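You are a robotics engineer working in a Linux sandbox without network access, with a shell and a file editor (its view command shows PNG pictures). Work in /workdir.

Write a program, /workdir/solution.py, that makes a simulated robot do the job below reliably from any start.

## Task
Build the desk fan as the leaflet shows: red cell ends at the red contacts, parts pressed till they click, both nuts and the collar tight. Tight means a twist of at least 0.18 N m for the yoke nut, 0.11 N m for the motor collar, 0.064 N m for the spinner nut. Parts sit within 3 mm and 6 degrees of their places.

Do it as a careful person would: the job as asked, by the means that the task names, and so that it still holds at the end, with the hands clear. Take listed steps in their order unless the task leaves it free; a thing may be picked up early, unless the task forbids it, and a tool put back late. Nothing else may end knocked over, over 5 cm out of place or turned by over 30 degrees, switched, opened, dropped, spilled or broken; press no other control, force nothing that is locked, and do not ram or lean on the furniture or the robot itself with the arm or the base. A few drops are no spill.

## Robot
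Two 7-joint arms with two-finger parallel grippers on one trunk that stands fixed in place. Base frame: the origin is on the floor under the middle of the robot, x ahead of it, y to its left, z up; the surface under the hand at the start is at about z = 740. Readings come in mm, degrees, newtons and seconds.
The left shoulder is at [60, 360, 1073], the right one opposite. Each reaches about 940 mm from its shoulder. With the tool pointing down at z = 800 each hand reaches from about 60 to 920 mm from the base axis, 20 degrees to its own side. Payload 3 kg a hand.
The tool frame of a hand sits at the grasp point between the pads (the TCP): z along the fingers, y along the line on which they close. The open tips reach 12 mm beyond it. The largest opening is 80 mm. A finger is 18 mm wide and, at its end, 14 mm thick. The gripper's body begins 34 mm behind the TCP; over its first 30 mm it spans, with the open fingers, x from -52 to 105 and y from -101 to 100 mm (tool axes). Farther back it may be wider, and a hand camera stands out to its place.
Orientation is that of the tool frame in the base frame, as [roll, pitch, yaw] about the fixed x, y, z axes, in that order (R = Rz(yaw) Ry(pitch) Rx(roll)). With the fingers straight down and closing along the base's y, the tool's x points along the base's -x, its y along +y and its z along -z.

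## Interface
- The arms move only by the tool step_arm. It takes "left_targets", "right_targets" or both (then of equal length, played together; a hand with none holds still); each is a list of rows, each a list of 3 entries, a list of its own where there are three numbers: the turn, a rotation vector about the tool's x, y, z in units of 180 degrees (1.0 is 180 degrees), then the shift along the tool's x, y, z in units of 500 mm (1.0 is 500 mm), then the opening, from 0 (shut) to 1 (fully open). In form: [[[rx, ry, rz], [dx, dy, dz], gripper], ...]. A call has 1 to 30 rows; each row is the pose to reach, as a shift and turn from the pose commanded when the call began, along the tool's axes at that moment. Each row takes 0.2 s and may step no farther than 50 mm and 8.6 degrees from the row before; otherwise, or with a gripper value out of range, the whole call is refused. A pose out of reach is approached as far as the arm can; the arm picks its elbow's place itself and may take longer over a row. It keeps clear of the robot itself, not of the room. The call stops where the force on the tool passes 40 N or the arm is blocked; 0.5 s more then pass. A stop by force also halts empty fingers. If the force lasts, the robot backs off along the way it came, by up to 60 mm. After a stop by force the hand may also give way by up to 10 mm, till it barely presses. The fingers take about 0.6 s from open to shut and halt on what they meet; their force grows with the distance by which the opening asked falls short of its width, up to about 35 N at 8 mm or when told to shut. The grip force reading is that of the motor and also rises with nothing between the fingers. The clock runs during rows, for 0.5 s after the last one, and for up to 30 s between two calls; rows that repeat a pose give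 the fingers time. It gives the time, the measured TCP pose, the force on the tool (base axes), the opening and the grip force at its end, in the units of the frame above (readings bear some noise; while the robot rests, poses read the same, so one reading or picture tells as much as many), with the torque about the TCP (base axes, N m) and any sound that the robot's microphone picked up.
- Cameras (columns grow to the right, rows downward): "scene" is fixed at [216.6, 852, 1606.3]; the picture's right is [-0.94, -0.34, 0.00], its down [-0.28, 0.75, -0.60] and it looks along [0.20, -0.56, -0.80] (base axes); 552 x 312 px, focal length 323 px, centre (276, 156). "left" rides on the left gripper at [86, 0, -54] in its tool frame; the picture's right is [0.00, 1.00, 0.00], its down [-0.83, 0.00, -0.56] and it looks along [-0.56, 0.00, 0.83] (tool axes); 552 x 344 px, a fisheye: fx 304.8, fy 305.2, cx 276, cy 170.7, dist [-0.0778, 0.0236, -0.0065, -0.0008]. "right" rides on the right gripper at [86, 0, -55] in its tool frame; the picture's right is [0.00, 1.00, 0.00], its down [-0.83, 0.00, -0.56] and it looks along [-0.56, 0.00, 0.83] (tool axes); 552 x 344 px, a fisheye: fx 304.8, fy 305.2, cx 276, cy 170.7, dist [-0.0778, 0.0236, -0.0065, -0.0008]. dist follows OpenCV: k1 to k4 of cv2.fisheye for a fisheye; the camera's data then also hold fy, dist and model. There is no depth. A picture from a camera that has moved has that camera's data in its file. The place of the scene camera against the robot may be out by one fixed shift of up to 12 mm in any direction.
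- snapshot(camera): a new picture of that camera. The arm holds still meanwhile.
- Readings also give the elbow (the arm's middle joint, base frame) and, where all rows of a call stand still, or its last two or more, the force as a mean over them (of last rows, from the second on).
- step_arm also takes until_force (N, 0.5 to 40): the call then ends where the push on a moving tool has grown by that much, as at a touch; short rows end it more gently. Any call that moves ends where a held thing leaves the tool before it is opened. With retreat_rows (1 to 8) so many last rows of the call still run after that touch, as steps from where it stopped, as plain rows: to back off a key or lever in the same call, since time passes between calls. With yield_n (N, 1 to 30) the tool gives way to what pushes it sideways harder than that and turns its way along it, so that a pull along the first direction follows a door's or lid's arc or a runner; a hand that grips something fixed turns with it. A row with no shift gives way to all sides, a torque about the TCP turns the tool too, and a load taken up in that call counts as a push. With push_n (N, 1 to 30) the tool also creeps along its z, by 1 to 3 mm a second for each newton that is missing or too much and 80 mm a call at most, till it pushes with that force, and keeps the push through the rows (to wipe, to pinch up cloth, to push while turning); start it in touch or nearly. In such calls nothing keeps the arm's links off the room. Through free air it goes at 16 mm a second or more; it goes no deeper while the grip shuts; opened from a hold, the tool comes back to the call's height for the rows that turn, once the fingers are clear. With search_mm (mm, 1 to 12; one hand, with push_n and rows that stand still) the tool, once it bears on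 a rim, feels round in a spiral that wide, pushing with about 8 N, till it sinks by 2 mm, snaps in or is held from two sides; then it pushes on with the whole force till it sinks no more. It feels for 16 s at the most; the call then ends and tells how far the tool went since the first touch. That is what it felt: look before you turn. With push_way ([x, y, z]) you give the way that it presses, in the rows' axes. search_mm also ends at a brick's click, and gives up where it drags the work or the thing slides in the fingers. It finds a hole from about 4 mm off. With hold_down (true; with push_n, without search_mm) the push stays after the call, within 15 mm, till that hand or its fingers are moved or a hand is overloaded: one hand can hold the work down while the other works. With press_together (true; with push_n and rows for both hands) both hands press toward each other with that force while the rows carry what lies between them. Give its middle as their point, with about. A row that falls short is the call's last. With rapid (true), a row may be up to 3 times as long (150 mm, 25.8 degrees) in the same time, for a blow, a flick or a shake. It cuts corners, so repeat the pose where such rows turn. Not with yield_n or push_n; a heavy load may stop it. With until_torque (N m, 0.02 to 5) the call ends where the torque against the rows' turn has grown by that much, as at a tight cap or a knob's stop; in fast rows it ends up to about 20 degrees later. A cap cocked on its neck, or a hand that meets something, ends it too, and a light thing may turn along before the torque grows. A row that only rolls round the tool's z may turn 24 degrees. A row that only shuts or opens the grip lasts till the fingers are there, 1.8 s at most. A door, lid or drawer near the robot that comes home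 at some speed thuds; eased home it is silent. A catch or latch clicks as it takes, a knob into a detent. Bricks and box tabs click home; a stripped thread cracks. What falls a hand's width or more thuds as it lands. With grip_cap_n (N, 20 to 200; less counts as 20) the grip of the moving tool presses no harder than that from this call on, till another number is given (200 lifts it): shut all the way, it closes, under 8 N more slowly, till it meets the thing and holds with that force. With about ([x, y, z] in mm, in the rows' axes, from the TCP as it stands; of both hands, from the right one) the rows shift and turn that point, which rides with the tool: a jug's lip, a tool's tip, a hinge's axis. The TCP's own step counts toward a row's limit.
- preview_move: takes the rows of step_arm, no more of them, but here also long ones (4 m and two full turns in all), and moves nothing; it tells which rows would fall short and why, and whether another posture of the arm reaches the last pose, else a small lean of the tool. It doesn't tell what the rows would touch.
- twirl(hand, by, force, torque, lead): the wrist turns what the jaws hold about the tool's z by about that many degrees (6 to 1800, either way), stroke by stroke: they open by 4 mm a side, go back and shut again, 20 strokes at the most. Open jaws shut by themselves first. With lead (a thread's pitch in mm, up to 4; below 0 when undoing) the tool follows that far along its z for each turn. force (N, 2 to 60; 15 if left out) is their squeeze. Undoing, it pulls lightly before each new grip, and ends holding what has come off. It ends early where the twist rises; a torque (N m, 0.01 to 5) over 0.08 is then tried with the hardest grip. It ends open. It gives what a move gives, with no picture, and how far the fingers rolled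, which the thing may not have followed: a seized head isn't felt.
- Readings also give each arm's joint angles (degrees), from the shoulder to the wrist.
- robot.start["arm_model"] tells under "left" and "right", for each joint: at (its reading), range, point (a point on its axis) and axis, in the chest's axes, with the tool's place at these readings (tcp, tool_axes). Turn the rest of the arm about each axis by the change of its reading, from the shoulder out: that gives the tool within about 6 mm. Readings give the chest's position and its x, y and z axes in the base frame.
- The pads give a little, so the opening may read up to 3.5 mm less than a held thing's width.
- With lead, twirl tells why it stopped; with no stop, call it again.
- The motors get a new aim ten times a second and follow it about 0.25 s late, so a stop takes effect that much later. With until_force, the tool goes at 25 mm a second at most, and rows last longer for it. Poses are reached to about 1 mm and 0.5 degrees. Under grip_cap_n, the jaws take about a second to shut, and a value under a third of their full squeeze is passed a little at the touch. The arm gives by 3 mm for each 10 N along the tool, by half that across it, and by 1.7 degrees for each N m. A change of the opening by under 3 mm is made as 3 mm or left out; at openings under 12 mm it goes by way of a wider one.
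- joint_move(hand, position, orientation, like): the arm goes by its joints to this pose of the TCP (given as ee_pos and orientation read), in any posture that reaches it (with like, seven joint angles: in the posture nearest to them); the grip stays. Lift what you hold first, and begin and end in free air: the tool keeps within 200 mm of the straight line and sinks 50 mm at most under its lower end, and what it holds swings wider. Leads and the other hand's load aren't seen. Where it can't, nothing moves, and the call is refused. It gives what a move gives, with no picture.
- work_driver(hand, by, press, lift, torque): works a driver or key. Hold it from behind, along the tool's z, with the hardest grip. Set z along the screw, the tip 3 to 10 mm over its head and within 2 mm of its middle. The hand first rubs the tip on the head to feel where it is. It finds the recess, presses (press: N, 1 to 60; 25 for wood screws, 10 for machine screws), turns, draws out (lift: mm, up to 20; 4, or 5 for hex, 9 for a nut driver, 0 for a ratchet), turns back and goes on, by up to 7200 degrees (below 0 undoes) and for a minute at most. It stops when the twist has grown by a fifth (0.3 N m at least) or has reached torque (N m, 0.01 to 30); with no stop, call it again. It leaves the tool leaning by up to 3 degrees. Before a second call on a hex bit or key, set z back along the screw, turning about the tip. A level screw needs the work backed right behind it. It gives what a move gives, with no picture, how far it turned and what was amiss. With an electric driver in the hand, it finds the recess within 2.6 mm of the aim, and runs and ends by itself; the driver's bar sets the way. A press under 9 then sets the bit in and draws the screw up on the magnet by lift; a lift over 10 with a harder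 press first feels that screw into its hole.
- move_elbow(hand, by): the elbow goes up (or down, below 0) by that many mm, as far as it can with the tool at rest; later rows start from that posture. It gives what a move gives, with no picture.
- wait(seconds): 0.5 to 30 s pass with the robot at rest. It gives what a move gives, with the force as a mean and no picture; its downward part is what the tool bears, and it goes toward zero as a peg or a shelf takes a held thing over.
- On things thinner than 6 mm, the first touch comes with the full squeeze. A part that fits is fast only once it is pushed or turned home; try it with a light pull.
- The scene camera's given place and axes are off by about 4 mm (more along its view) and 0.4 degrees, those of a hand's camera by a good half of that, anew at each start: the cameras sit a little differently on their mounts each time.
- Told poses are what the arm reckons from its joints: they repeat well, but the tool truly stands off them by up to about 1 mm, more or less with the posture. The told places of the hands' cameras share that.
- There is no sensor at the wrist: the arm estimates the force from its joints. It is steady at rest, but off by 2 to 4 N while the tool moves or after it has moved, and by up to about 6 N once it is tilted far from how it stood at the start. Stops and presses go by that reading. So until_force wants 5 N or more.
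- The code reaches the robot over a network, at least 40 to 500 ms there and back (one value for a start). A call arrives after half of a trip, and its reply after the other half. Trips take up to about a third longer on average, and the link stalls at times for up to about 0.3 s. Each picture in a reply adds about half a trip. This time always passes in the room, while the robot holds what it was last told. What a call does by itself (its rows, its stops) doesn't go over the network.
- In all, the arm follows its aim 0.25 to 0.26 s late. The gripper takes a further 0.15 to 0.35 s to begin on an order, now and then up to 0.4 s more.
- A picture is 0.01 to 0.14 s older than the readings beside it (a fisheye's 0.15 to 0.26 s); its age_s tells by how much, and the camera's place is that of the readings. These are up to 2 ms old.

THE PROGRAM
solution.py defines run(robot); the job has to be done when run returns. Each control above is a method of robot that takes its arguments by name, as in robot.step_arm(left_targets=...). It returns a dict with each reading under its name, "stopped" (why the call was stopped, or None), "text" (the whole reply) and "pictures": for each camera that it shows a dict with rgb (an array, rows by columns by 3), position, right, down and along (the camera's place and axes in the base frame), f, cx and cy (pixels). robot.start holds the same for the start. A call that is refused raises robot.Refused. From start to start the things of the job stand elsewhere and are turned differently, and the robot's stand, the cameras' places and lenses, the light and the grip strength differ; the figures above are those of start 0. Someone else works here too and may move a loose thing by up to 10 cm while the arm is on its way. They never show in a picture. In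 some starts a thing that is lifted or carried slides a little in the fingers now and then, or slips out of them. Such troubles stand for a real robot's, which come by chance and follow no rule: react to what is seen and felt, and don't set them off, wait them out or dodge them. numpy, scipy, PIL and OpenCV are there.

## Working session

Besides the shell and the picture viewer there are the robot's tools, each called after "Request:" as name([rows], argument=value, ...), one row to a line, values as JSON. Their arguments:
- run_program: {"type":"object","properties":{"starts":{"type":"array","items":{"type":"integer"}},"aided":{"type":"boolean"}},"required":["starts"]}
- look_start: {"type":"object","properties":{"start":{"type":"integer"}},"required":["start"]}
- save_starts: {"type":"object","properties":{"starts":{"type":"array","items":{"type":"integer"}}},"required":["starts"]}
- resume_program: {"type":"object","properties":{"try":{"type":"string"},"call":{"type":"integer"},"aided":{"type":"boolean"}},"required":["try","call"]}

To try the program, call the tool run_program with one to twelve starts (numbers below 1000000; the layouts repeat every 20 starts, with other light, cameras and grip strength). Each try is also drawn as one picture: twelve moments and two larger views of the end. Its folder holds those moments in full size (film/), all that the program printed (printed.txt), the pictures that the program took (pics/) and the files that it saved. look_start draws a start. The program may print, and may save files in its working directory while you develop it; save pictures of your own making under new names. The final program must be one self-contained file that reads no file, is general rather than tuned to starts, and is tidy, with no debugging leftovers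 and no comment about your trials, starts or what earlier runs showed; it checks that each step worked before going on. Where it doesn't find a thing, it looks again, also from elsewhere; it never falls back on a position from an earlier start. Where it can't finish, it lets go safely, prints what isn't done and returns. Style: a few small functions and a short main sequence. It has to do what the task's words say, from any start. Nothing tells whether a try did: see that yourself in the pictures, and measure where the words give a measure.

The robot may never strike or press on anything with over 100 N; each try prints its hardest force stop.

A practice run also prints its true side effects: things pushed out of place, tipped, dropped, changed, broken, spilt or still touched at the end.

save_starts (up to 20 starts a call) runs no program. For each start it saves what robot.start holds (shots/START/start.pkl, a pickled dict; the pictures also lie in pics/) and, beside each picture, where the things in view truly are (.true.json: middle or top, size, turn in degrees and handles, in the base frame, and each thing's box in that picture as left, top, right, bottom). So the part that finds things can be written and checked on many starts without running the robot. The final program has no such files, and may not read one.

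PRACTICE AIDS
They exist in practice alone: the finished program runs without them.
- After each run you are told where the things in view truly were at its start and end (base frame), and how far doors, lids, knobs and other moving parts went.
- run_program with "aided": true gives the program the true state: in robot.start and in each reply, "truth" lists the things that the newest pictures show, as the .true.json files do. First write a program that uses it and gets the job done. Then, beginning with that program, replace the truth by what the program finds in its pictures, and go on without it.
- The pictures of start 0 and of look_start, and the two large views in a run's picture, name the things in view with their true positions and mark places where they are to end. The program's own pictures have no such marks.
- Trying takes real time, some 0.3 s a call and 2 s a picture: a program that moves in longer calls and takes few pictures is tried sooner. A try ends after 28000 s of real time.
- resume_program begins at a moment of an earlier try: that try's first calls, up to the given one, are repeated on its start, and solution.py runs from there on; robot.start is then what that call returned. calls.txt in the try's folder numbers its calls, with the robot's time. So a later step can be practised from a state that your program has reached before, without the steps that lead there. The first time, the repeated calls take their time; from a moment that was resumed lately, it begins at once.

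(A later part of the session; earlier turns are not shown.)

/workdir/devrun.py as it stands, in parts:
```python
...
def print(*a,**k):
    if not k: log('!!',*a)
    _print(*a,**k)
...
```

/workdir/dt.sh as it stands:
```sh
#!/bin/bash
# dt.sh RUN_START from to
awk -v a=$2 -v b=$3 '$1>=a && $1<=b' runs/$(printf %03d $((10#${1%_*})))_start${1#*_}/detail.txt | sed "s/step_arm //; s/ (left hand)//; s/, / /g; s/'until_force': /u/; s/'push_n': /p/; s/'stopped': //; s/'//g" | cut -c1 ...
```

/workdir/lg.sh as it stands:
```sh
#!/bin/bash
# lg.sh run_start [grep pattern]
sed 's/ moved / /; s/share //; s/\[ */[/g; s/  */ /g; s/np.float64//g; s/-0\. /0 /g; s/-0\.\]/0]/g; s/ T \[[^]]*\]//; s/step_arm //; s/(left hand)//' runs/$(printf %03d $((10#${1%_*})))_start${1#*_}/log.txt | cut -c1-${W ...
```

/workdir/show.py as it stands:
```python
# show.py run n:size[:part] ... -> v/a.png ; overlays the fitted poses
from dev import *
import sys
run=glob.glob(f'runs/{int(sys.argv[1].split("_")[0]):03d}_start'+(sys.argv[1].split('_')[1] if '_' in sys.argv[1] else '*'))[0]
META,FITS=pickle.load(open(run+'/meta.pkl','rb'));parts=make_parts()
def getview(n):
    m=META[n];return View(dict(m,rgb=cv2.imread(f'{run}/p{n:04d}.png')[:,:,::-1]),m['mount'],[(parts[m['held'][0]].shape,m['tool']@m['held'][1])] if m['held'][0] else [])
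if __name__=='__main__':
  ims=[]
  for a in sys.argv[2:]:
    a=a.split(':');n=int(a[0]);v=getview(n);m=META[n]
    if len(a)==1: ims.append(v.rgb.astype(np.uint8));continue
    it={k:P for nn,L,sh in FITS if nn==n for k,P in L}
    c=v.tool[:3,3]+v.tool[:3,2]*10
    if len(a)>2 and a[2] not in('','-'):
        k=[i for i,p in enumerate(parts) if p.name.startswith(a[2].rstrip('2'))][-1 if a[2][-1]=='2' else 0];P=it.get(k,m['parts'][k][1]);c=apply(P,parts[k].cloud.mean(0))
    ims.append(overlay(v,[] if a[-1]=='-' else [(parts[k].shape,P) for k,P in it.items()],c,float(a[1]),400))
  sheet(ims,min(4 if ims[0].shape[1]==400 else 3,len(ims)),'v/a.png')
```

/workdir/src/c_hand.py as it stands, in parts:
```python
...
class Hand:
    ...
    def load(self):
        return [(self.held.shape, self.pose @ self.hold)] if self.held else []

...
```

```bash
cd /workdir && ./dt.sh 043_112 343 349; W=130 ./lg.sh 043_112 | awk '/state before button/{f=1} /state before knob/{f=0} f' | tail -n 16;  ./dt.sh 043_109 860 866; W=130 ./lg.sh 043_112 | awk '/state before yoke call/{f=1} /state before cap/{f=0} f' | grep -E "gap (yoke|drum) [0-9]|line_up|pick (yoke|drum) l|!!|seat" | cut -c1-120 | head -50
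```

```text
343 669.3 l 13  [440.6 347.3 810.0] [-179.9 -0.2 164.8] F [0.5 -0.4 0.2] T [0.26 0.01 0.12] w 22.7 0.0 
345 671.5 l 2 {u9} [441.1 347.5 786.1] [180.0 -0.2 164.9] F [-0.6 0.2 -1.5] T [-0.02 -0.07 0.11] w 22.7 0.1 {row 2: touch}
346 673.0 l 1 {u9} [440.6 347.0 774.5] [180.0 -0.2 164.9] F [0.2 0.6 1.8] T [0.14 0.1 0.09] w 22.7 0.1 {row 1: touch}
347 674.1 l 1 {u9} [440.1 346.5 774.3] [179.6 0.0 164.9] F [-0.6 1.4 -0.2] T [-0.09 -0.06 0.08] w 22.7 0.1 {row 1: touch}
348 674.9 l 1  [440.3 346.6 774.3] [179.7 0.0 164.8] F [-0.5 1.0 0.0] T [-0.05 -0.06 0.06] w 22.7 0.1 
349 675.9 l 1  [440.3 346.9 774.6] [-179.9 0.1 164.8] F [-0.8 1.0 0.2] T [-0.05 -0.09 0.08] w 29.5 0.0 
 fit inspect 380 foot 5 0.80 [-0.6 -0.3 0 ] [0. 0 -0.2] err [-0.6 1.1 0.4] y0.2
 fit inspect 380 foot 5 0.79 [0. 0 -0.2] [0. 0 0.] z+0.2 err [-0.6 1. 0.2] y0.2
 fit inspect 384 button 0.61 [-0.1 -0.3 0 ] [0. 0 0.] err [-0.6 0.3 -0.1]
 fit inspect 384 button 0.61 [0. 0. 0] [0 0 0.] z+0.0 err [-0.6 0.3 -0.1]
 pick button left tilt 0 0 stage 0 home
 fit pick 388 button 0.35 [0. 0. 0.] [0. 0. 0.] err [-0.6 0.3 -0.1]
 fit pick 388 button 0.35 [0. 0. 0.] [0. 0. 0.] z+0.0 err [-0.6 0.3 -0.1]
 fit pick 393 button 0.35 [0. 0. 0.] [0. 0. 0.] z+0.0 err [-0.6 0.3 -0.1]
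 width 11.90
 fit regard 396 button 0.55 [0. 0.1 0.4] [0. 0. 0.] err [-0.8 0.3 -0.9]
 fit regard 398 button 0.70 [0 0.1 -0.4] [0. 0. 0] err [-1.3 0.6 -0.9]
 fit line_up 396 foot 5 0.62 [-0.3 0.3 0.2] [0 0 0.1] z-0.2 err [-0.9 1.3 0.6] y0.3
 # 401 {'stopped': 'row 1 : touch', 'heard': 'snap'}
 gap button -0.12 [-0.4 0 ] 0.15 [0.3 0.5 0.4] 1
 pressed button -0.22 [-3. 1.8 10.9] 1
 fit follow_foot 408 foot 6 0.78 [0.4 -0.3 -0.2] [0. 0 0.] z-0.0 err [-0.5 1. 0.4] y0.4
860 1633.5 l 1  [541.9 -218.3 789.3] [-180.0 -45.1 -118.5] F [1.9 -0.6 1.5] T [0.15 0.17 -0.39] w 31.3 36.0 
861 1640.3 l 30  [445.0 -131.5 821.3] [-163.9 16.3 8.9] F [3.7 -2.7 -1.1] T [0.16 0.43 0.03] w 31.3 35.9 
862 1643.1 l 11  [419.2 -105.8 786.7] [-179.5 32.9 -58.3] F [-0.1 -1.7 -0.7] T [-0.21 -0.04 -0.03] w 31.3 36.4 
863 1644.5 l 1 {u9} [419.2 -106.8 768.6] [-179.4 32.8 -58.3] F [0.2 -0.8 -0.3] T [-0.18 -0.06 -0.01] w 31.3 36.1 
864 1646.3 l 6 {u9} [417.6 -105.9 761.2] [179.9 33.1 -58.6] F [1.4 -0.5 1.3] T [-0.21 0.22 0.16] w 31.3 35.5 
865 1647.1 l 1  [417.7 -106.0 761.2] [180.0 33.0 -58.6] F [1.9 -0.6 0.9] T [-0.22 0.21 0.15] w 31.3 35.8 
866 1648.5 l 1  [417.7 -105.9 761.2] [180.0 33.0 -58.6] F [2.0 -0.6 0.7] T [-0.22 0.2 0.15] w 38.1 0.1 
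 pick yoke left tilt 0 0 stage 0 home
 fit line_up 452 foot 7 0.80 [-0.5 -0.1 -0.1] [0. 0. 0.3] z+0.1 err [-1.2 0.8 0.3] y0.6
 gap yoke 30.69 [0.5 1.9] 2.85 [-0.8 0. 0.6] 0
 fit line_up 465 foot 7 0.86 [0.1 -0.1 -0.1] [0. 0. 0.2] z+0.1 err [-1.1 0.7 0.3] y0.8
 gap yoke 28.38 [0.3 -0.1] 3.25 [0.4 -0.3 1. ] 0
 fit line_up 477 foot 7 0.90 [-0.1 0.1 -0.2] [0. 0. 0.3] z+0.2 err [-1.2 0.9 0.2] y1.1
 gap yoke 24.62 [0.1 -0.2] 2.69 [-1.1 -1.8 -0.6] 0
 fit line_up 491 foot 7 0.88 [0. 0.6 -0.1] [0. 0. 0.] z+0.1 err [-1.2 0.4 0.3] y1.1
 gap yoke 18.88 [1.4 -1.1] 0.59 [0.4 1. 0.6] 0
 fit line_up 503 foot 7 0.89 [-0.1 0.1 0 ] [0. 0. 0.] z+0.0 err [-1.3 0.5 0.4] y1.1
 gap yoke 14.54 [-1.5 1. ] 0.98 [-1.3 0.6 -1.2] 0
 fit line_up 518 foot 7 0.92 [-0.2 0.3 -0.1] [0. 0. 0.] z+0.1 err [-1.5 0.8 0.3] y1.1
 gap yoke 13.27 [0.8 -0.9] 0.90 [0.2 0.2 -2.1] 0
 fit line_up 526 foot 7 0.84 [0.1 0.1 0 ] [0. 0 0.] z+0.0 err [-1.5 0.9 0.4] y1.1
 gap yoke 12.35 [0.6 -0.9] 0.70 [-0.2 -1. -0.2] 0
 fit line_up 538 foot 7 0.35 [0. 0. 0.] [0. 0. 0.] z+0.0 err [-1.5 0.9 0.4] y1.1
 gap yoke 18.38 [-0.1 1.4] 0.47 [-0.4 -2. 1.4] 0
!! Setback: the yoke does not go in
 pick yoke left tilt 0 0 stage 0 home
 fit line_up 603 foot 7 0.82 [-0.2 0.1 -0.1] [0. 0. 0.3] z+0.1 err [-1.2 0.6 0.3] y0.7
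 gap yoke 9.59 [0.2 1.1] 1.57 [-0.1 0.3 0.8] 0
 fit line_up 614 foot 7 0.77 [-0.1 -0.1 -0.2] [0. 0. 0.1] z+0.2 err [-1.4 0.5 0.2] y0.8
 gap yoke 0.69 [-0.2 -0.1] 0.58 [0.8 0.2 -0.9] 0
 seat yoke [-0.2 -0.4 0.5] -0.30
 fit line_up 643 foot 8 0.52 [-0.1 0.2 0.2] [0 0. -0.1] z-0.2 err [-1. 0.9 0.6] y0.5
 seat yoke nut [-0.2 -0.1 8.8] -60.00
 pick drum left tilt 0 0 stage 0 home
 fit line_up 947 foot 9 0.47 [-0.4 0.1 0. ] [0 0. -0.3] z-0.0 err [-1. 1.1 0.4] y0.7
 gap drum 12.62 [-1.9 -10.1] 8.77 [0.1 1. -2.1] 0
 fit line_up 958 foot 9 0.49 [0.1 0.5 0.1] [0 0. 0.1] z-0.1 err [-0.9 0.6 0.5] y0.8
 gap drum 3.70 [0.7 1.1] 2.50 [-0.7 1.1 0.2] 0
 fit line_up 969 foot 9 0.53 [-0.4 0.6 0.2] [0 0 0.9] z-0.2 err [-1.3 1.2 0.6] y0.7
 gap drum 11.85 [1.9 8.9] 7.71 [1.2 -0.5 1. ] 0
 fit line_up 977 foot 9 0.46 [0.3 -0.8 0.2] [0 0 0.3] z-0.2 err [-1. 0.4 0.6] y1.0
 gap drum 4.44 [1.1 1.2] 3.10 [2.8 2.1 5.1] 0
 fit line_up 987 foot 9 0.47 [-0.2 0.2 0.2] [0 0 1.3] z-0.2 err [-1.2 0.6 0.6] y0.3
 gap drum 11.69 [0.7 6.6] 7.13 [0.6 -0.4 5.1] 0
 fit line_up 1001 foot 9 0.43 [0 -0.7 0. ] [0. 0 0.3] z-0.0 err [-1.2 0.9 0.4] y0.6
 gap drum 22.25 [-0.4 1.1] 1.15 [-0.4 -1. -0.1] 0
 fit line_up 1013 foot 9 0.46 [0.1 0. 0 ] [0 0. 0.1] z+0.0 err [-1.1 0.9 0.4] y0.7
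 gap drum 14.79 [1.4 5.2] 5.54 [0.1 -1. -1.9] 0
 fit line_up 1025 foot 9 0.50 [0.5 -0.6 0.1] [0. 0 0.9] z-0.1 err [-0.6 0.3 0.5] y0.6
 gap drum 22.43 [-0.1 1.7] 0.73 [0. 0.5 1.6] 0
!! Setback: the drum does not go in
 pick drum left tilt 0 0 stage 0 home
 fit line_up 1087 foot 9 0.48 [-0.4 -0.5 0. ] [0 0. -0.3] z-0.0 err [-0.4 0.4 0.4] y0.6
 gap drum 0.74 [0.3 0.1] 0.23 [0.7 -0.4 2.4] 0
```

```bash
cd /workdir && ./dt.sh 043_112 449 490 | cut -c1-150; for d in runs/043_* runs/041_*; do echo -n "${d#*start}:$(grep -c touch $d/detail.txt) "; done
```

```text
450 867.6 l 1  [589.2 595.5 838.3] [-180.0 0.0 86.2] F [0.6 0.3 -2.4] T [0.08 -0.16 -0.02] w 24.1 0.0 
451 871.3 l 15  [508.3 147.2 915.9] [-180.0 0.2 94.5] F [0.1 0.8 -0.6] T [-0.32 0.03 0.0] w 23.2 42.3 
453 873.3 l 5  [509.2 145.9 869.3] [179.7 -1.0 94.4] F [-0.8 -1.9 2.7] T [-0.05 0.0 0.05] w 23.2 42.1 
455 875.2 l 1 {u9} [509.8 143.5 866.7] [179.8 0.6 94.3] F [0.1 -2.2 1.3] T [-0.12 -0.17 0.05] w 23.2 42.2 {row 1: touch}
456 876.3 l 1 {u9} [509.8 143.1 866.4] [179.7 0.6 94.3] F [0.0 -1.5 -0.4] T [-0.1 -0.1 0.15] w 23.2 42.4 {row 1: touch}
457 877.7 l 4  [508.6 145.2 868.7] [179.7 0.2 94.3] F [-0.6 -1.3 4.6] T [0.21 -0.08 0.1] w 23.2 41.7 
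458 879.1 l 4  [507.8 146.0 868.4] [179.7 0.1 94.3] F [-1.4 0.1 2.8] T [0.17 -0.05 0.0] w 23.2 42.1 
459 880.6 l 4  [507.3 145.6 868.1] [179.7 0.1 94.3] F [-0.2 -0.8 2.6] T [0.33 0.01 -0.04] w 23.2 41.5 
460 881.7 l 1 {u7} [507.3 145.4 865.7] [179.7 0.4 94.3] F [0.0 0.0 -1.1] T [0.19 -0.05 0.09] w 23.2 42.2 {row 1: touch}
461 882.8 l 1 {u7} [507.8 146.1 865.1] [179.7 0.4 94.3] F [0.7 0.4 0.1] T [0.11 -0.03 0.0] w 23.2 41.8 {row 1: touch}
462 883.9 l 1 {u7} [507.5 146.2 865.1] [179.8 0.5 94.2] F [-0.8 0.0 0.6] T [-0.06 -0.07 -0.11] w 23.2 42.0 {row 1: touch}
464 885.9 l 5  [508.0 147.4 917.3] [-179.7 3.3 95.1] F [-0.2 -0.1 -0.1] T [0.06 -0.09 0.02] w 23.2 42.1 
466 888.0 l 5  [506.9 147.1 868.8] [-179.7 8.8 95.0] F [-1.3 -1.3 2.6] T [0.07 -0.08 0.12] w 23.2 41.9 
468 889.8 l 1 {u9} [507.3 147.2 863.5] [-180.0 10.6 95.4] F [0.6 0.0 1.2] T [-0.13 0.15 0.13] w 23.2 41.7 {row 1: touch}
469 891.0 l 1 {u9} [507.7 146.7 863.1] [-179.8 10.8 95.4] F [-0.4 -1.7 2.2] T [-0.31 -0.05 -0.06] w 23.2 41.8 {row 1: touch}
470 892.4 l 4  [507.6 146.6 863.2] [-180.0 10.4 95.3] F [-1.3 -0.1 -0.3] T [-0.05 -0.08 0.06] w 23.2 41.9 
471 893.8 l 4  [507.3 145.2 863.2] [-180.0 10.4 95.3] F [-1.0 0.6 -1.7] T [-0.07 -0.16 0.06] w 23.2 41.9 
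472 895.2 l 4  [508.4 144.5 863.3] [-180.0 10.4 95.3] F [-0.5 0.9 -1.0] T [-0.11 -0.2 0.1] w 23.2 42.1 
473 896.6 l 4  [508.1 144.5 862.9] [-179.9 10.4 95.3] F [-0.5 -0.9 -0.4] T [0.02 -0.33 -0.05] w 23.2 42.3 
474 897.7 l 1 {u7} [508.5 144.1 862.6] [-180.0 10.4 95.3] F [0.4 -0.3 1.0] T [0.09 -0.28 -0.09] w 23.2 42.1 {row 1: touch}
476 899.7 l 5  [507.6 148.1 917.3] [-179.6 13.5 95.4] F [-0.3 0.3 -1.8] T [-0.07 -0.21 0.12] w 23.2 41.7 
478 901.8 l 5  [507.5 148.5 867.9] [-179.6 13.5 95.4] F [0.1 -1.0 -3.1] T [0.07 0.07 0.09] w 23.2 42.3 
480 903.6 l 2 {u9} [508.4 149.3 864.3] [-179.9 19.2 95.1] F [-0.3 0.9 -1.9] T [-0.06 -0.04 -0.06] w 23.4 42.1 {row 2: touch}
481 904.7 l 1 {u9} [506.6 148.7 862.0] [-180.0 20.3 95.5] F [0.2 -1.2 -0.1] T [0.12 0.14 0.01] w 23.2 41.6 {row 1: touch}
482 905.8 l 1 {u9} [507.8 148.7 861.9] [180.0 21.0 95.4] F [0.2 -0.6 -0.1] T [-0.16 0.01 0.15] w 23.2 41.7 {row 1: touch}
483 906.9 l 1 {u9} [508.2 148.7 861.7] [180.0 21.6 95.3] F [-0.1 -0.1 -0.9] T [-0.07 -0.1 0.09] w 23.2 42.3 {row 1: touch}
484 908.3 l 4  [507.3 147.4 861.5] [-179.8 20.6 95.3] F [-0.2 0.8 -0.6] T [-0.1 -0.12 -0.08] w 23.2 41.8 
485 909.7 l 4  [507.9 145.3 861.9] [-179.8 20.6 95.4] F [0.3 0.7 -1.6] T [-0.06 -0.06 -0.03] w 23.2 42.0 
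486 911.1 l 4  [508.3 145.0 861.7] [-179.8 20.6 95.3] F [-0.3 -0.7 -1.9] T [-0.01 -0.16 0.08] w 23.2 42.1 
487 912.1 l 1 {u7} [508.8 145.5 861.0] [-179.9 20.6 95.3] F [-0.4 -1.0 -0.7] T [0.0 -0.22 0.07] w 23.2 41.9 {row 1: touch}
488 913.2 l 1 {u7} [508.4 145.2 860.9] [-179.9 20.6 95.3] F [-1.1 -1.8 -0.6] T [-0.09 -0.27 -0.01] w 23.2 41.7 {row 1: touch}
490 915.3 l 5  [508.6 148.8 918.6] [-179.9 23.4 95.9] F [-0.5 0.8 -0.8] T [-0.16 -0.25 0.07] w 23.2 42.4 
108:41 109:39 110:39 111:45 112:100 113:44 114:51 115:43 100:33 101:36 102:37 103:19 104:37 105:27 106:71 107:52 
```

```bash
cd /workdir && python3 - <<'E'
import pickle,numpy as np
np.set_printoptions(precision=0,suppress=True,linewidth=200)
M,F=pickle.load(open('runs/043_start112/meta.pkl','rb'))
for n in (344,388,538):
    print(n,M[n]['tool'][:3,3],M[n]['position'],[(a,*p[:3,3].round().astype(int).tolist()) for a,p,r in M[n]['parts'] if not r])
E
python3 show.py 043_112 344 388 393 452 454 538
```

```text
344 [441. 347. 810.] [358. 370. 865.] [('foot', 503, 230, 740), ('button', 440, 347, 740), ('knob', 364, 196, 740), ('yoke', 596, 678, 740), ('yoke nut', 434, -74, 740), ('drum', 567, 439, 740), ('cap', 652, -125, 748), ('cap', 416, -140, 748), ('motor', 687, -111, 756), ('collar', 543, -56, 740), ('rotor', 367, 49, 740), ('spinner nut', 293, -67, 740), ('guard', 577, 71, 740), ('badge', 479, -150, 740)]
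388 [440. 347. 809.] [483. 422. 864.] [('foot', 502, 230, 740), ('button', 440, 347, 740), ('knob', 364, 197, 740), ('yoke', 596, 677, 740), ('yoke nut', 434, -74, 740), ('drum', 508, 435, 740), ('cap', 415, -141, 748), ('cap', 652, -125, 748), ('motor', 687, -111, 756), ('collar', 544, -55, 740), ('rotor', 366, 50, 740), ('spinner nut', 292, -67, 740), ('guard', 577, 71, 740), ('badge', 481, -151, 740)]
538 [508. 151. 919.] [498. 252. 917.] [('foot', 502, 231, 740), ('yoke', 502, 230, 782), ('yoke nut', 434, -74, 740), ('drum', 508, 435, 740), ('cap', 415, -141, 748), ('cap', 652, -125, 748), ('motor', 687, -111, 756), ('collar', 544, -55, 740), ('rotor', 366, 50, 740), ('spinner nut', 292, -67, 740), ('guard', 577, 71, 740), ('badge', 481, -151, 740)]
```

```bash
cd /workdir && W=120 ./lg.sh 043_112 "fit regard 4[5-9][0-9] yoke" | head -12; W=120 ./lg.sh 043_112 "fit regard (9[4-9][0-9]) drum" | head -12;  python3 show.py 043_112 452:400:yoke 454:400:yoke 463:400:yoke 465:400:yoke 467:400:yoke 477:400:yoke 491:400:yoke 538:400:yoke
```

```text
 fit regard 452 yoke 0.28 [0. -0.4 1.6] [0.1 -0.8 0 ] err [-2.3 7. 26.5] y0.3
 fit regard 454 yoke 0.27 [0. 0.4 0.2] [-0.1 2.7 0.1] err [-0.7 4.1 22.3] y0.1 tilt7
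 fit regard 463 yoke 0.25 [0 0.4 -0.4] [-0.1 1.5 0.1] err [1.4 1.3 12.5] y-1.2 tilt13
 fit regard 465 yoke 0.32 [0. 0.5 0.4] [-0.1 5.9 0.1] err [2. 4.1 20.8] y-0.4 tilt10
 fit regard 467 yoke 0.34 [0. 0.3 0. ] [-0.1 3.3 0.1] err [1.5 5.2 20.1] y-0.5 tilt8
 fit regard 475 yoke 0.28 [0. -0.2 0. ] [0. 1.1 0 ] err [1.4 1.9 10.1] y-1.1 tilt14
 fit regard 477 yoke 0.29 [0 0. -0.2] [0. -0.1 0 ] err [1.4 2.8 9.4] y-0.1 tilt11
 fit regard 479 yoke 0.37 [0. -0.1 0.9] [0. 10.9 0.1] err [1.2 4.5 25. ] y-1.2 tilt11
 fit regard 489 yoke 0.35 [0. -0.1 0.6] [0. -1.1 0 ] err [1.2 2.4 5.4] y-1.2 tilt14
 fit regard 491 yoke 0.47 [0 -0.2 0.3] [0. 8.2 0. ] err [1.2 5.1 16.7] y-0.6 tilt11
 fit regard 493 yoke 0.40 [0 0.1 0.1] [0. -0.4 0. ] err [0.5 6.5 14. ] y-0.7 tilt4
 fit regard 947 drum 0.45 [0.1 -0.1 0.5] [0 0.3 0.1] err [-2.2 0.5 -0.9] y-1.4 tilt1
 fit regard 949 drum 0.45 [0. -0.1 -0.3] [0 0 0.] err [-2.2 0.9 -0.8] y-1.5 tilt1
 fit regard 956 drum 0.52 [-0.1 0.7 0.7] [-0.1 -8.7 -0.2] err [-2.7 -0.3 -1.9] y-1.3 tilt7
 fit regard 958 drum 0.55 [0. 0.6 0. ] [0. 0.7 0. ] err [-1.1 0.3 -1.8] y-1.7 tilt2
 fit regard 960 drum 0.59 [0.1 0.4 0.1] [0. 0.1 0.1] err [-1.6 -0.3 -2.2] y-1.8 tilt1
 fit regard 967 drum 0.64 [0. 0.1 -1.1] [0.1 3.1 0. ] err [-1. 0 -1.5] y-1.5 tilt3
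 fit regard 969 drum 0.65 [0. 0.2 0.3] [-0.1 0.3 0. ] err [-0.1 0.9 -1.5] y-1.6 tilt1
 fit regard 971 drum 0.64 [0 0.1 -0.3] [-0.1 0.1 0 ] err [-0.7 0.9 -0.5] y-1.5 tilt1
 fit regard 975 drum 0.60 [-0.1 0.1 -0.9] [0.2 7.2 0. ] err [-0.7 0.3 -0.5] y-1.7 tilt8
 fit regard 977 drum 0.63 [-0.1 0.3 0.4] [-0.1 0.4 -0.1] err [0. 0.5 -0.9] y-1.6 tilt1
 fit regard 979 drum 0.62 [0. -0.1 0.1] [-0.1 -0.1 0. ] err [-0.5 0.1 -0.6] y-1.6 tilt1
 fit regard 985 drum 0.60 [0 0. -1.7] [0.1 3.4 0 ] err [0.3 0.5 0.4] y-2.2 tilt3
```

```bash
cd /workdir && ls && wc -l src/*.py && cat mk.sh && cat src/g_work.py
```

```text
__pycache__
a.txt
b.txt
ba.py
bias.py
cal1.py
cal2.py
cl.py
cp.py
cp2.py
cp3.py
data
dbg.py
det0.py
det1.py
det2.py
dev.py
devbench.py
devdata.py
devrun.py
dims.py
dims2.py
dims3.py
dt.sh
ed1.py
ed2.py
env.sh
es.py
ff.py
fs.py
full.py
hs.sh
ins.py
lay.py
lg.sh
lib0.py
m1.py
m2.py
m3.py
me_left3.pkl
mk.sh
mklay.py
mo.py
mo2.py
mock.py
mockall.sh
old
p1.py
p2.py
p3.py
p4.py
p5.py
p6.py
p7.py
p8.py
parts3.pkl
pics
rp.py
rt1.py
runs
s1.txt
s2.txt
sc.py
seat.py
shots
show.py
solution.py
src
start0
sub.py
sur.py
surv.py
t.py
t1.py
t10.py
t11.py
t2.py
t3.py
t4.py
t5.py
t6.py
t6lib.py
t7.py
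t8.py
t9.py
tools.py
tplan.py
tr.py
tri.py
tt.py
tu.py
und.py
v
yk.py
yw.py
  111 src/a_geom.py
   96 src/b_kin.py
  115 src/c_hand.py
  283 src/d_see.py
  173 src/e_parts.py
  147 src/ea_find.py
  223 src/f_bench.py
  408 src/g_work.py
   34 src/h_job.py
   18 src/z_main.py
 1608 total
#!/bin/bash
# mk.sh main.py [state.pkl]
export LC_ALL=C; cd /workdir; cat src/[a-y]*_*.py devbench.py devrun.py $1 > solution.py
if [ -n "$2" ]; then echo "STATE='$(base64 -w0 $2)'" >> solution.py; else echo "STATE=None" >> solution.py; fi
python3 -m py_compile solution.py


# ---------------------------------------------------------------- looking

def measure(bench, part, views, freedom, least=0.0, starts=(), reaches=(10, 6, 4, 3, 2), loyalty=1.0, **options):
    """Corrects a part's pose from pictures, beginning at that pose and at other starts.

    The fit that shows most of the part's edges and paints counts. Returns its score, which has to reach the least.
    Paints fade in the hand's shadow, so clear edges make up for them, and those of a held part are left out."""
    others = [thing.item for thing in bench.things(part.body) if apart(thing.pose, part.pose) < 250]
    fits = []
    for start in (part.pose, *starts):
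        motion, edges, length = fit(part.items(start), views, freedom, others, reaches=reaches, **options)
        paint = paint_share(part.items(motion @ start), views, others) if part in bench.things() else 1
        bare = bare_share(part, motion @ start, views) if part in bench.things() and part.side and starts else 1
        merit = edges * np.sqrt(paint * length) * bare * (1 if fits else loyalty)
        fits.append((merit, edges * max(edges, np.sqrt(paint)), motion @ start))
    _, score, pose = max(fits, key=lambda entry: entry[0])
    check(score >= least * 0.9 ** bench.setbacks, f"the {part.name} is not where it should be")
    part.move_to(pose)
    return score


def leeway(part, spread, lift=0.0):
    """The freedom of a part that slides and turns on the table, or in all ways if it lies on something else.
    With lift, several views also tell its height."""
    loose = spread * part.is_aloft()
    return spread, spread, max(lift, loose), loose, loose, spread * (len(part.rests()) > 1)


def viewpoints(bench, hand, target, distance, yaws):
    """Tool poses from which a hand's camera looks at a point."""
    cloud = bench.cloud()
    for yaw in yaws:
        for tilt in (10, 25, -10, 40):
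            tool = turn(z=hand.chain.bearing(shift(*target)) - hand.chain.sense * yaw) @ turn(y=tilt) @ DOWN
            tool = shift(*(target - apply(tool, CAMERA + distance * GAZE))) @ tool
            if bench.can_stand(hand, raised(tool, -25), 80, cloud):
                yield tool
                break


def look_round(bench, hands, target, distance, count):
    """Pictures of a point from several sides, by the first of the hands that can take enough."""
    yaws = (0, 90, -90, 170, 45, -45) if count > 2 else (60, -40, 0, 120, -90)
    choices = [(hand, list(islice(viewpoints(bench, hand, target, far, yaws), count))) for far in (distance, distance + 50) for hand in hands]
    hand, tools = max(choices, key=lambda choice: min(len(choice[1]), 2 + count // 4))
    check(tools, "there is no room to look")
    views = []
    for tool in sorted(tools, key=lambda tool: hand.chain.posture(tool)[6]):
        bench.travel(hand, tool, 80)
        views.append(hand.look())
    return views


def survey(bench):
    """Looks over the whole table, each time from other places, and finds the foot and all loose things."""
    aside, views = np.array([(0, 0), (-35, 45), (20, -40)][bench.surveys % 3]), []
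    bench.surveys += 1
    for hand, rows in ((bench.right, (-260, 0)), (bench.left, (250, 520))):
        for y, way in zip(rows, (1, -1)):
            for x, tilt in ((370, 30), (520, 25), (670, 18))[::way]:
                tool = shift(*(x, y) + aside, HIGH) @ turn(y=tilt) @ DOWN
                if hand.chain.slack(hand.chain.posture(tool)) > 3:
                    bench.travel(hand, tool, 80)
                    views.append(hand.look())
    bench.leaflet.pose = find_leaflet(Plan(views))
    for view in views:
        view.load = [([Block((0, 1), (-235, 235), (0, 325))], bench.leaflet.pose)]
    plan = Plan(views)
    plan.area = plan.bound(bench.leaflet.pose)
    bench.spots = plan.grid[::12, ::12][ndimage.binary_erosion(plan.area, iterations=30)[::12, ::12]][:, :2]
    found = identify([part for part in bench.parts if part not in bench.foot.riders], plan, bench.things())
    for part, pose in found.items():
        part.move_to(pose)
    cells = [pose for part, pose in found.items() if part.beds]
    if len(cells) == 2 and apart(*cells) < 50:
        bench.tray.pose = shift(*(cells[0] + cells[1])[:2, 3] / 2, TABLE) @ turn(z=heading(cells[0]))


def all_rests(part):
    """All ways in which a part may rest where it is."""
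    middle = span(apply(part.pose, part.cloud))[0]
    return [shift(*(middle - span(apply(rest, part.cloud))[0])) @ rest for rest in part.rests()]


def perches(part):
    """Ways in which a part may lie askew about where it is, if that is on top of something."""
    tilts, yaws = range(-18, 19, 6), (0,) if part.spins == ANY_YAW else (-7, 0, 7)
    return [raised(part.pose, z) @ turn(z=yaw) @ turn(x, y) for z, yaw, x, y in product((0, 7), yaws, tilts, tilts) if part.is_aloft()]


def calibrate(bench, hand, parts):
    """Finds how a hand's camera sits on its mount, from one of some parts seen from all sides and from the fingers."""
    part = parts[bench.setbacks % len(parts)]
    check(part.pose is not None, f"the {part.name} was not found")
    views = look_round(bench, [hand], part.pose[:3, 3] + 15 * UP, 190, 4)
    loose = 2.5, 2.5, 2.5, 0.3, 0.3, 0.3
    measure(bench, part, views, leeway(part, 5), mount_freedom=loose, reaches=(16, 12, 8))
    measure(bench, part, views[::2], leeway(part, 3), starts=all_rests(part))
    measure(bench, part, views, leeway(part, 3), 0.55, mount_freedom=loose, reaches=(8, 6, 4, 3, 2, 2))
    hand.mount_error = inv(views[0].told) @ views[0].pose


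def rim_clarity(part, pose, views):
    """How clearly the views show a part's rim at a pose. A middling value if none of them faces it."""
    clear = [np.full(6, 0.47)]
    for view in views:
        points, tangents = visible_edges([part.side.rim], pose, view, [(part.shape, pose)])
        sight = apply(inv(pose), view.eye) - points
        facing = np.abs(sight[:, 2]) > 0.3 * np.linalg.norm(sight, axis=1)
        if facing.any():
            clear.append(find_edges(view, apply(pose, points[facing]), tangents[facing] @ pose[:3, :3].T, 1.5)[1])
    return np.concatenate(clear).mean()


def inspect(bench, part):
    """Looks closely at the foot or a loose part, to be sure that it is there and how it lies."""
    check(part.pose is not None, f"the {part.name} was not found")
    points = part.points()
    middle, size = (points.min(0) + points.max(0)) / 2, np.ptp(points, axis=0).max()
    views = look_round(bench, bench.hands, middle, 130 + size / 2, 3 if len(part.attitudes()) > 1 else 2)
    starts = likeliest(part, all_rests(part) + perches(part), views, 9, 8 if part.riders else 16)
    measure(bench, part, views, leeway(part, 5), 0.31, starts, reaches=(14, 9, 5, 3, 2))
    if part.tumbled and part.side and part.side.rim:
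        ends = part.pose, part.pose @ shift(z=part.cloud[:, 2].max()) @ turn(y=180)
        part.pose = max(ends, key=lambda pose: rim_clarity(part, pose, views))
    measure(bench, part, views, leeway(part, 1, 0.5), reaches=(4, 3, 2))
    part.settle()


def follow_foot(bench, views, turned=0.0):
    """Finds the foot with all that is on it again, after it may have slid a little, or turned clockwise by up to
    the given angle. Returns how far it did turn."""
    foot, before = bench.foot, bench.foot.pose
    starts = [before @ turn(z=-angle) for angle in np.arange(6, turned + 3, 6)]
    measure(bench, foot, views, leeway(foot, 3, 0.5 * (len(views) > 1)), 0.25, starts, reaches=(12, 8, 5, 3, 2))
    foot.settle()
    return heading(inv(foot.pose) @ before)


def regard(bench, hand, pushed=False):
    """Takes a picture and finds how the held part sits in the fingers now. It may have slid, and it may have swung
    round the pads if it hangs aside or was pushed against something."""
    part, view = hand.held, hand.look()
    part.pose, view.load = hand.pose @ hand.hold, ()
    pads, swings = hand.pose @ shift(z=2 if part.hangs else 8), part.hangs or pushed
    starts = [raised(part.pose, z) for z in (-4, 4)]
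    starts += [pads @ turn(y=angle) @ inv(pads) @ part.pose for angle in (-12, -8, -4, 4, 8, 12) if swings]
    measure(bench, part, [view], (0.1, 0.2, 0.5, 0.1, 0.25 + 2 * swings, 0.1), 0.15, starts, loyalty=1.2, pivot=upright(pads))
    hand.hold = inv(hand.pose) @ part.pose
    view.load = hand.load()
    return view


# ---------------------------------------------------------------- taking and putting down

def pick(bench, part, move):
    hand, grip, part.pose = move.hand, inv(move.source) @ move.pick, move.source
    bench.travel(hand, raised(move.pick, 55), move.width + 2 * GAP)
    from_above = hand.look()
    measure(bench, part, [from_above], leeway(part, 2), 0.25)
    tool = part.pose @ grip
    hand.approach(tool)
    check(apart(hand.pose, tool) < 2.5, f"the fingers met something on their way to the {part.name}")
    measure(bench, part, [from_above, hand.look()], leeway(part, 1, 0.5), reaches=(5, 3, 2))
    hand.grip(0)
    check((0.8 if move.home else 0.4) * move.width - 1 < hand.width < move.width + 2.5, f"the fingers missed the {part.name}")
    pivot = shift(*part.pose[:3, 3] - hand.pose[:3, 3]) @ upright(hand.pose)
    measure(bench, part, [hand.look()], np.multiply(leeway(part, 1, 1), (0.25, 1, 0.25, 1, 1, 1)), reaches=(6, 4, 3, 2), pivot=pivot)
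    hand.held, hand.hold, hand.held_width = part, inv(hand.pose) @ part.pose, hand.width
    hand.way_back = move._replace(goal=part.pose, result=part.pose, home=False)
    hand.rise(30)


def release(hand):
    hand.held = None
    hand.go(hand.eased())
    hand.grip(max(hand.width + 7, 14))
    hand.rise(40)


def put_down(bench, move):
    hand, part = move.hand, move.hand.held
    tool = move.goal @ inv(hand.hold)
    tool = raised(tool, too_low(tool))
    bench.travel(hand, raised(tool, 25))
    hand.approach(tool)
    part.pose = move.result
    release(hand)


def carry_off(bench, part, *avoid):
    """Sets a part on a free spot, far from the poses to avoid."""
    inspect(bench, part)
    move = next(bench.put_downs(part, part.pose, avoid=avoid), None)
    check(move, f"there is no way to move the {part.name} aside")
    pick(bench, part, move)
    put_down(bench, move)


def make_room(bench, part):
    """Moves away the loose thing that crowds a part most, or its seat if there is no room at that."""
    place = part.pose if bench.has_room_at_seat(part) else part.home

    def crowding(other):
        points = other.points()
        return (points[:, 2] - np.linalg.norm(points[:, :2] - place[:2, 3], axis=1) / 1.5).max()

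    other = max(bench.things([part, bench.foot, *bench.foot.riders, *bench.fixtures]), key=crowding, default=None)
    check(other and apart(other.pose, place) < 220, f"there is no way to grip the {part.name}")
    carry_off(bench, other, part.pose, part.home)


def fetch(bench, part):
    """Takes a part with the left hand as it is needed, if need be by way of other places on the table."""
    for _ in range(7):
        inspect(bench, part)
        move = bench.has_room_at_seat(part) and bench.plan(part)
        if not move:
            make_room(bench, part)
            continue
        pick(bench, part, move)
        if move.home:
            return move
        put_down(bench, move)
    raise Trouble(f"the {part.name} could not be brought to its seat")


# ---------------------------------------------------------------- mounting

ASIDES = (0, 0), (-0.8, 0), (0.8, 0), (0, 0.8), (0, -0.8), (0, 0), (-1.6, 0), (1.6, 0)


def line_up(bench, part, seat, aside, pushed):
    """Brings the held part to hover over its seat, or a little aside. Returns its pose on that seat."""
    hand, views = bench.left, []
    for height in (65, 15):
        bench.travel(hand, raised(part.onto.pose @ seat, part.entry + height) @ inv(hand.hold))
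        views.append(regard(bench, hand, pushed))
    bench.foot.settle()
    measure(bench, bench.foot, views, (0.5, 0.5, 0.2, 0, 0, 0.3), 0.25, reaches=(7, 5, 3, 2))
    goal = part.onto.pose @ seat
    hand.hover(shift(*upright(hand.pose)[:2, :2] @ aside, part.entry + 2) @ goal)
    return goal


def sink(bench, part, goal):
    """Lowers the hovering part with no more than a light push. Tells whether it went in."""
    hand, within = bench.left, 2 if part.thread else 3.5 if part.press else 5
    gap = lambda: (hand.pose @ hand.hold - goal)[2, 3]
    hand.lower(raised(hand.aim, -gap() - (0 if part.short and part.press else 1 if part.hangs else 3)), 7)
    if part.hangs:
        regard(bench, hand)
    before = np.inf
    while not part.hangs and within < gap() < before - 0.8:
        before = gap()
        hand.push(9)
    log('  gap', part.name, gap(), (hand.pose @ hand.hold - goal)[:2, 3], lean(inv(goal) @ hand.pose @ hand.hold), hand.force, hand.clicks)
    return gap() <= within and lean(inv(goal) @ hand.pose @ hand.hold) < 3


def press(hand, part):
    """Pushes harder and harder until there is a click, and tells whether there was."""
    for force in range(12, part.press + 1, 6):
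        hand.push(force)
        if hand.clicks:
            return True
    hand.rise(-2)
    return hand.clicks > 0


def set_in(bench, part, move):
    """Sets the held part on its seat, or on the start of its thread, and presses it home if the fingers can."""
    hand, seat, first_hold = bench.left, inv(part.onto.pose) @ move.goal, bench.left.hold
    hand.clicks = 0
    for attempt, aside in enumerate(ASIDES):
        goal = line_up(bench, part, seat, aside, pushed=attempt > 0)
        if not part.hangs and angle_between(first_hold, hand.hold) > 7:
            break
        went_in = sink(bench, part, goal)
        if went_in and part.press and not part.short and not part.hangs:
            went_in = press(hand, part)
            log('  pressed', part.name, (hand.pose @ hand.hold - goal)[2, 3], hand.force, hand.clicks)
        if went_in or hand.clicks and part.press:
            part.pose, part.turned = goal if part.thread else raised(goal, -part.short), 0.0
            bench.foot.riders.append(part)
            release(hand)
            part.fast = part.press > 0 and hand.clicks > 0
            return
    raise Trouble(f"the {part.name} does not go in")


def check_seat(bench, part, condition, trouble):
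    """A part that isn't on its seat as it should be counts as loose again, to be found and set in anew."""
    if not condition:
        bench.foot.riders.remove(part)
        part.seated, part.tumbled = False, True
        raise Trouble(trouble)


def press_home(bench, part):
    """Presses a part that lies on its seat till it clicks: a wide one with the palm, others with the shut fingers."""
    hand, cloud = bench.left, bench.cloud([part])
    reach, opening, yaws, tilts = (-34.5, 60, ALONG_X, TILTS[:1]) if part.hangs else (12, 0, ANY_YAW, TILTS[:3])
    spot = shift(*part.home[:2, 3], part.points()[:, 2].max() + reach)
    tools = [spot @ turn(z=heading(part.pose) + yaw) @ turn(y=tilt) @ DOWN for tilt in tilts for yaw in yaws]
    tools.sort(key=lambda tool: hand.chain.strain(tool) + 3 * angle_between(tool, upright(tool)) + angle_between(tool, hand.pose) / 10)
    tool = next((tool for tool in tools if bench.can_stand(hand, tool, opening, cloud)), None)
    check(tool is not None, f"there is no room to press the {part.name}")
    bench.travel(hand, raised(tool, part.short + 15), opening)
    hand.lower(raised(tool, -2), 7)
    log('  touch', part.name, hand.pose[2, 3] - tool[2, 3], hand.force, hand.clicks)
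    part.fast = hand.pose[2, 3] - tool[2, 3] < part.short + 5 and press(hand, part)
    log('  pressed', part.name, hand.pose[2, 3] - tool[2, 3], hand.force, hand.clicks)
    hand.rise(60)
    check_seat(bench, part, part.fast, f"the {part.name} did not click")


def stroke_window(bench, hand, part, opening):
    """The tool pose and the angle of the longest stroke for which there is room round a nut."""
    cloud, angles = bench.cloud([part]), np.arange(0, 360, 2)
    tools = [raised(part.home, part.thread.grip) @ DOWN @ turn(z=angle) for angle in angles]
    free = np.array([comes_down(raised(tool, -2.5), opening, cloud) for tool in tools])
    for stroke in (70, 46, 26, 22):
        room_for = ndimage.minimum_filter1d(free, stroke // 2 + 4, mode="wrap")
        middles = [tools[k] for k in np.flatnonzero(room_for & np.roll(room_for, 1) | room_for & (stroke < 26))]
        middles = [tool for tool in middles if hand.chain.strain(tool) < np.inf]
        for middle in sorted(middles, key=hand.chain.strain):
            ends = [middle @ turn(z=side * stroke / 2) for side in SIDES]
            if all(bench.can_stand(hand, end, opening, cloud) for end in ends):
                return ends[0], stroke
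    raise Trouble(f"there is no room to turn the {part.name}")


def turn_nut(bench, part, twists, warily):
    """Turns a nut by up to six strokes, pushing as it turns, and notes the twist after each. Where the nut may be
    tight, the foot may have turned along, so the hand lifts off at once. Returns the last stroke's angle."""
    hand, thread, width = bench.left, part.thread, part.grips[0][1]
    opening = width + 9
    start, widest = stroke_window(bench, hand, part, opening)
    bench.travel(hand, raised(start, 70), opening)
    check(hand.approach(start), f"the fingers met something on their way to the {part.name}")
    for count in range(1, 7):
        angle = min(widest, 26 if warily else max(26, 360 * (thread.turns - part.turned)))
        hand.play([hand.aim] * 5 + rolls(hand.aim, angle), 0, push_n=thread.push)
        check(abs(hand.width - width) < 4, f"the fingers missed the {part.name}")
        part.turned += angle / 360
        twists.append(hand.torque[2])
        log('  stroke', count, angle, 'Tz', twists[-1], twists[-1] - np.median(twists), 'z', hand.pose[2, 3] - start[2, 3], hand.force, hand.width)
        eased = hand.eased()
        if warily or count == 6 or part.turned > thread.turns - 0.2 or twists[-1] > np.median(twists) + 0.2:
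            break
        back = rolls(eased, -angle)
        back += between(back[-1], start)
        hand.play([eased] * 2 + back, [0] + [opening] * (len(back) + 1))
    hand.play([eased] * 2, [0, opening])
    hand.rise(70, rest=2)
    return angle


def tighten(bench, part):
    """Screws a nut down its whole thread, and on till two strokes in a row show that it is tight: by their twist,
    or by turning the pressed foot along."""
    twists, proofs = [], 0
    for _ in range(45):
        angle = turn_nut(bench, part, twists, warily=proofs > 0)
        view = bench.left.look()
        slip = follow_foot(bench, [view], angle + 6)
        proofs = proofs + 1 if slip > 3 or twists[-1] > np.median(twists) + part.thread.twist + 0.2 else 0
        measure(bench, part, [view], (0, 0, 2, 0, 0, 0), reaches=(6, 4, 3, 2))
        log('  height', (part.pose - part.home)[2, 3], part.turned, slip, proofs); truth(part.name, 'foot')
        if proofs >= 2 and part.turned > part.thread.turns:
            check((part.pose - part.home)[2, 3] < 2, f"the {part.name} is tight before it is down")
            part.pose, part.fast = part.home, True
            return
    raise Trouble(f"the {part.name} does not get tight")


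def confirm(bench, part):
    """Looks at the fan as it is now, to follow the foot and to see that a part that is still free is on its seat."""
    target = np.r_[bench.foot.pose[:2, 3], bench.foot.points()[:, 2].max() - 25]
    views = look_round(bench, [bench.left], target, 185, 2)
    follow_foot(bench, views)
    if not part.fast:
        height = part.pose[2, 3]
        score = measure(bench, part, views, (1, 1, 1, 0, 0, 1.0 * (part.spins != ANY_YAW)), reaches=(5, 3, 2))
        off = (part.pose - part.home)[:3, 3]
        log('  seat', part.name, off, round(wrap(heading(inv(part.home) @ part.pose), 180), 1))
        check_seat(bench, part, score > 0.22 and np.hypot(*off[:2]) < 2.2 and off[2] < part.short + 2.5, f"the {part.name} is not on its seat")
        part.pose, part.seated = at_height(part.pose, height), True


def mount(bench, part):
    if not bench.foot.riders and not bench.foot_is_handy():
        carry_off(bench, bench.foot, bench.foot.pose)
        inspect(bench, bench.foot)
    elif bench.setbacks:
        inspect(bench, bench.foot)
    part.tumbled |= bench.setbacks > 2
    if part not in bench.foot.riders:
        set_in(bench, part, fetch(bench, part))
    if part.press and not part.fast:
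        press_home(bench, part)
    confirm(bench, part)
    if part.thread and not part.fast:
        tighten(bench, part)
        confirm(bench, part)
```

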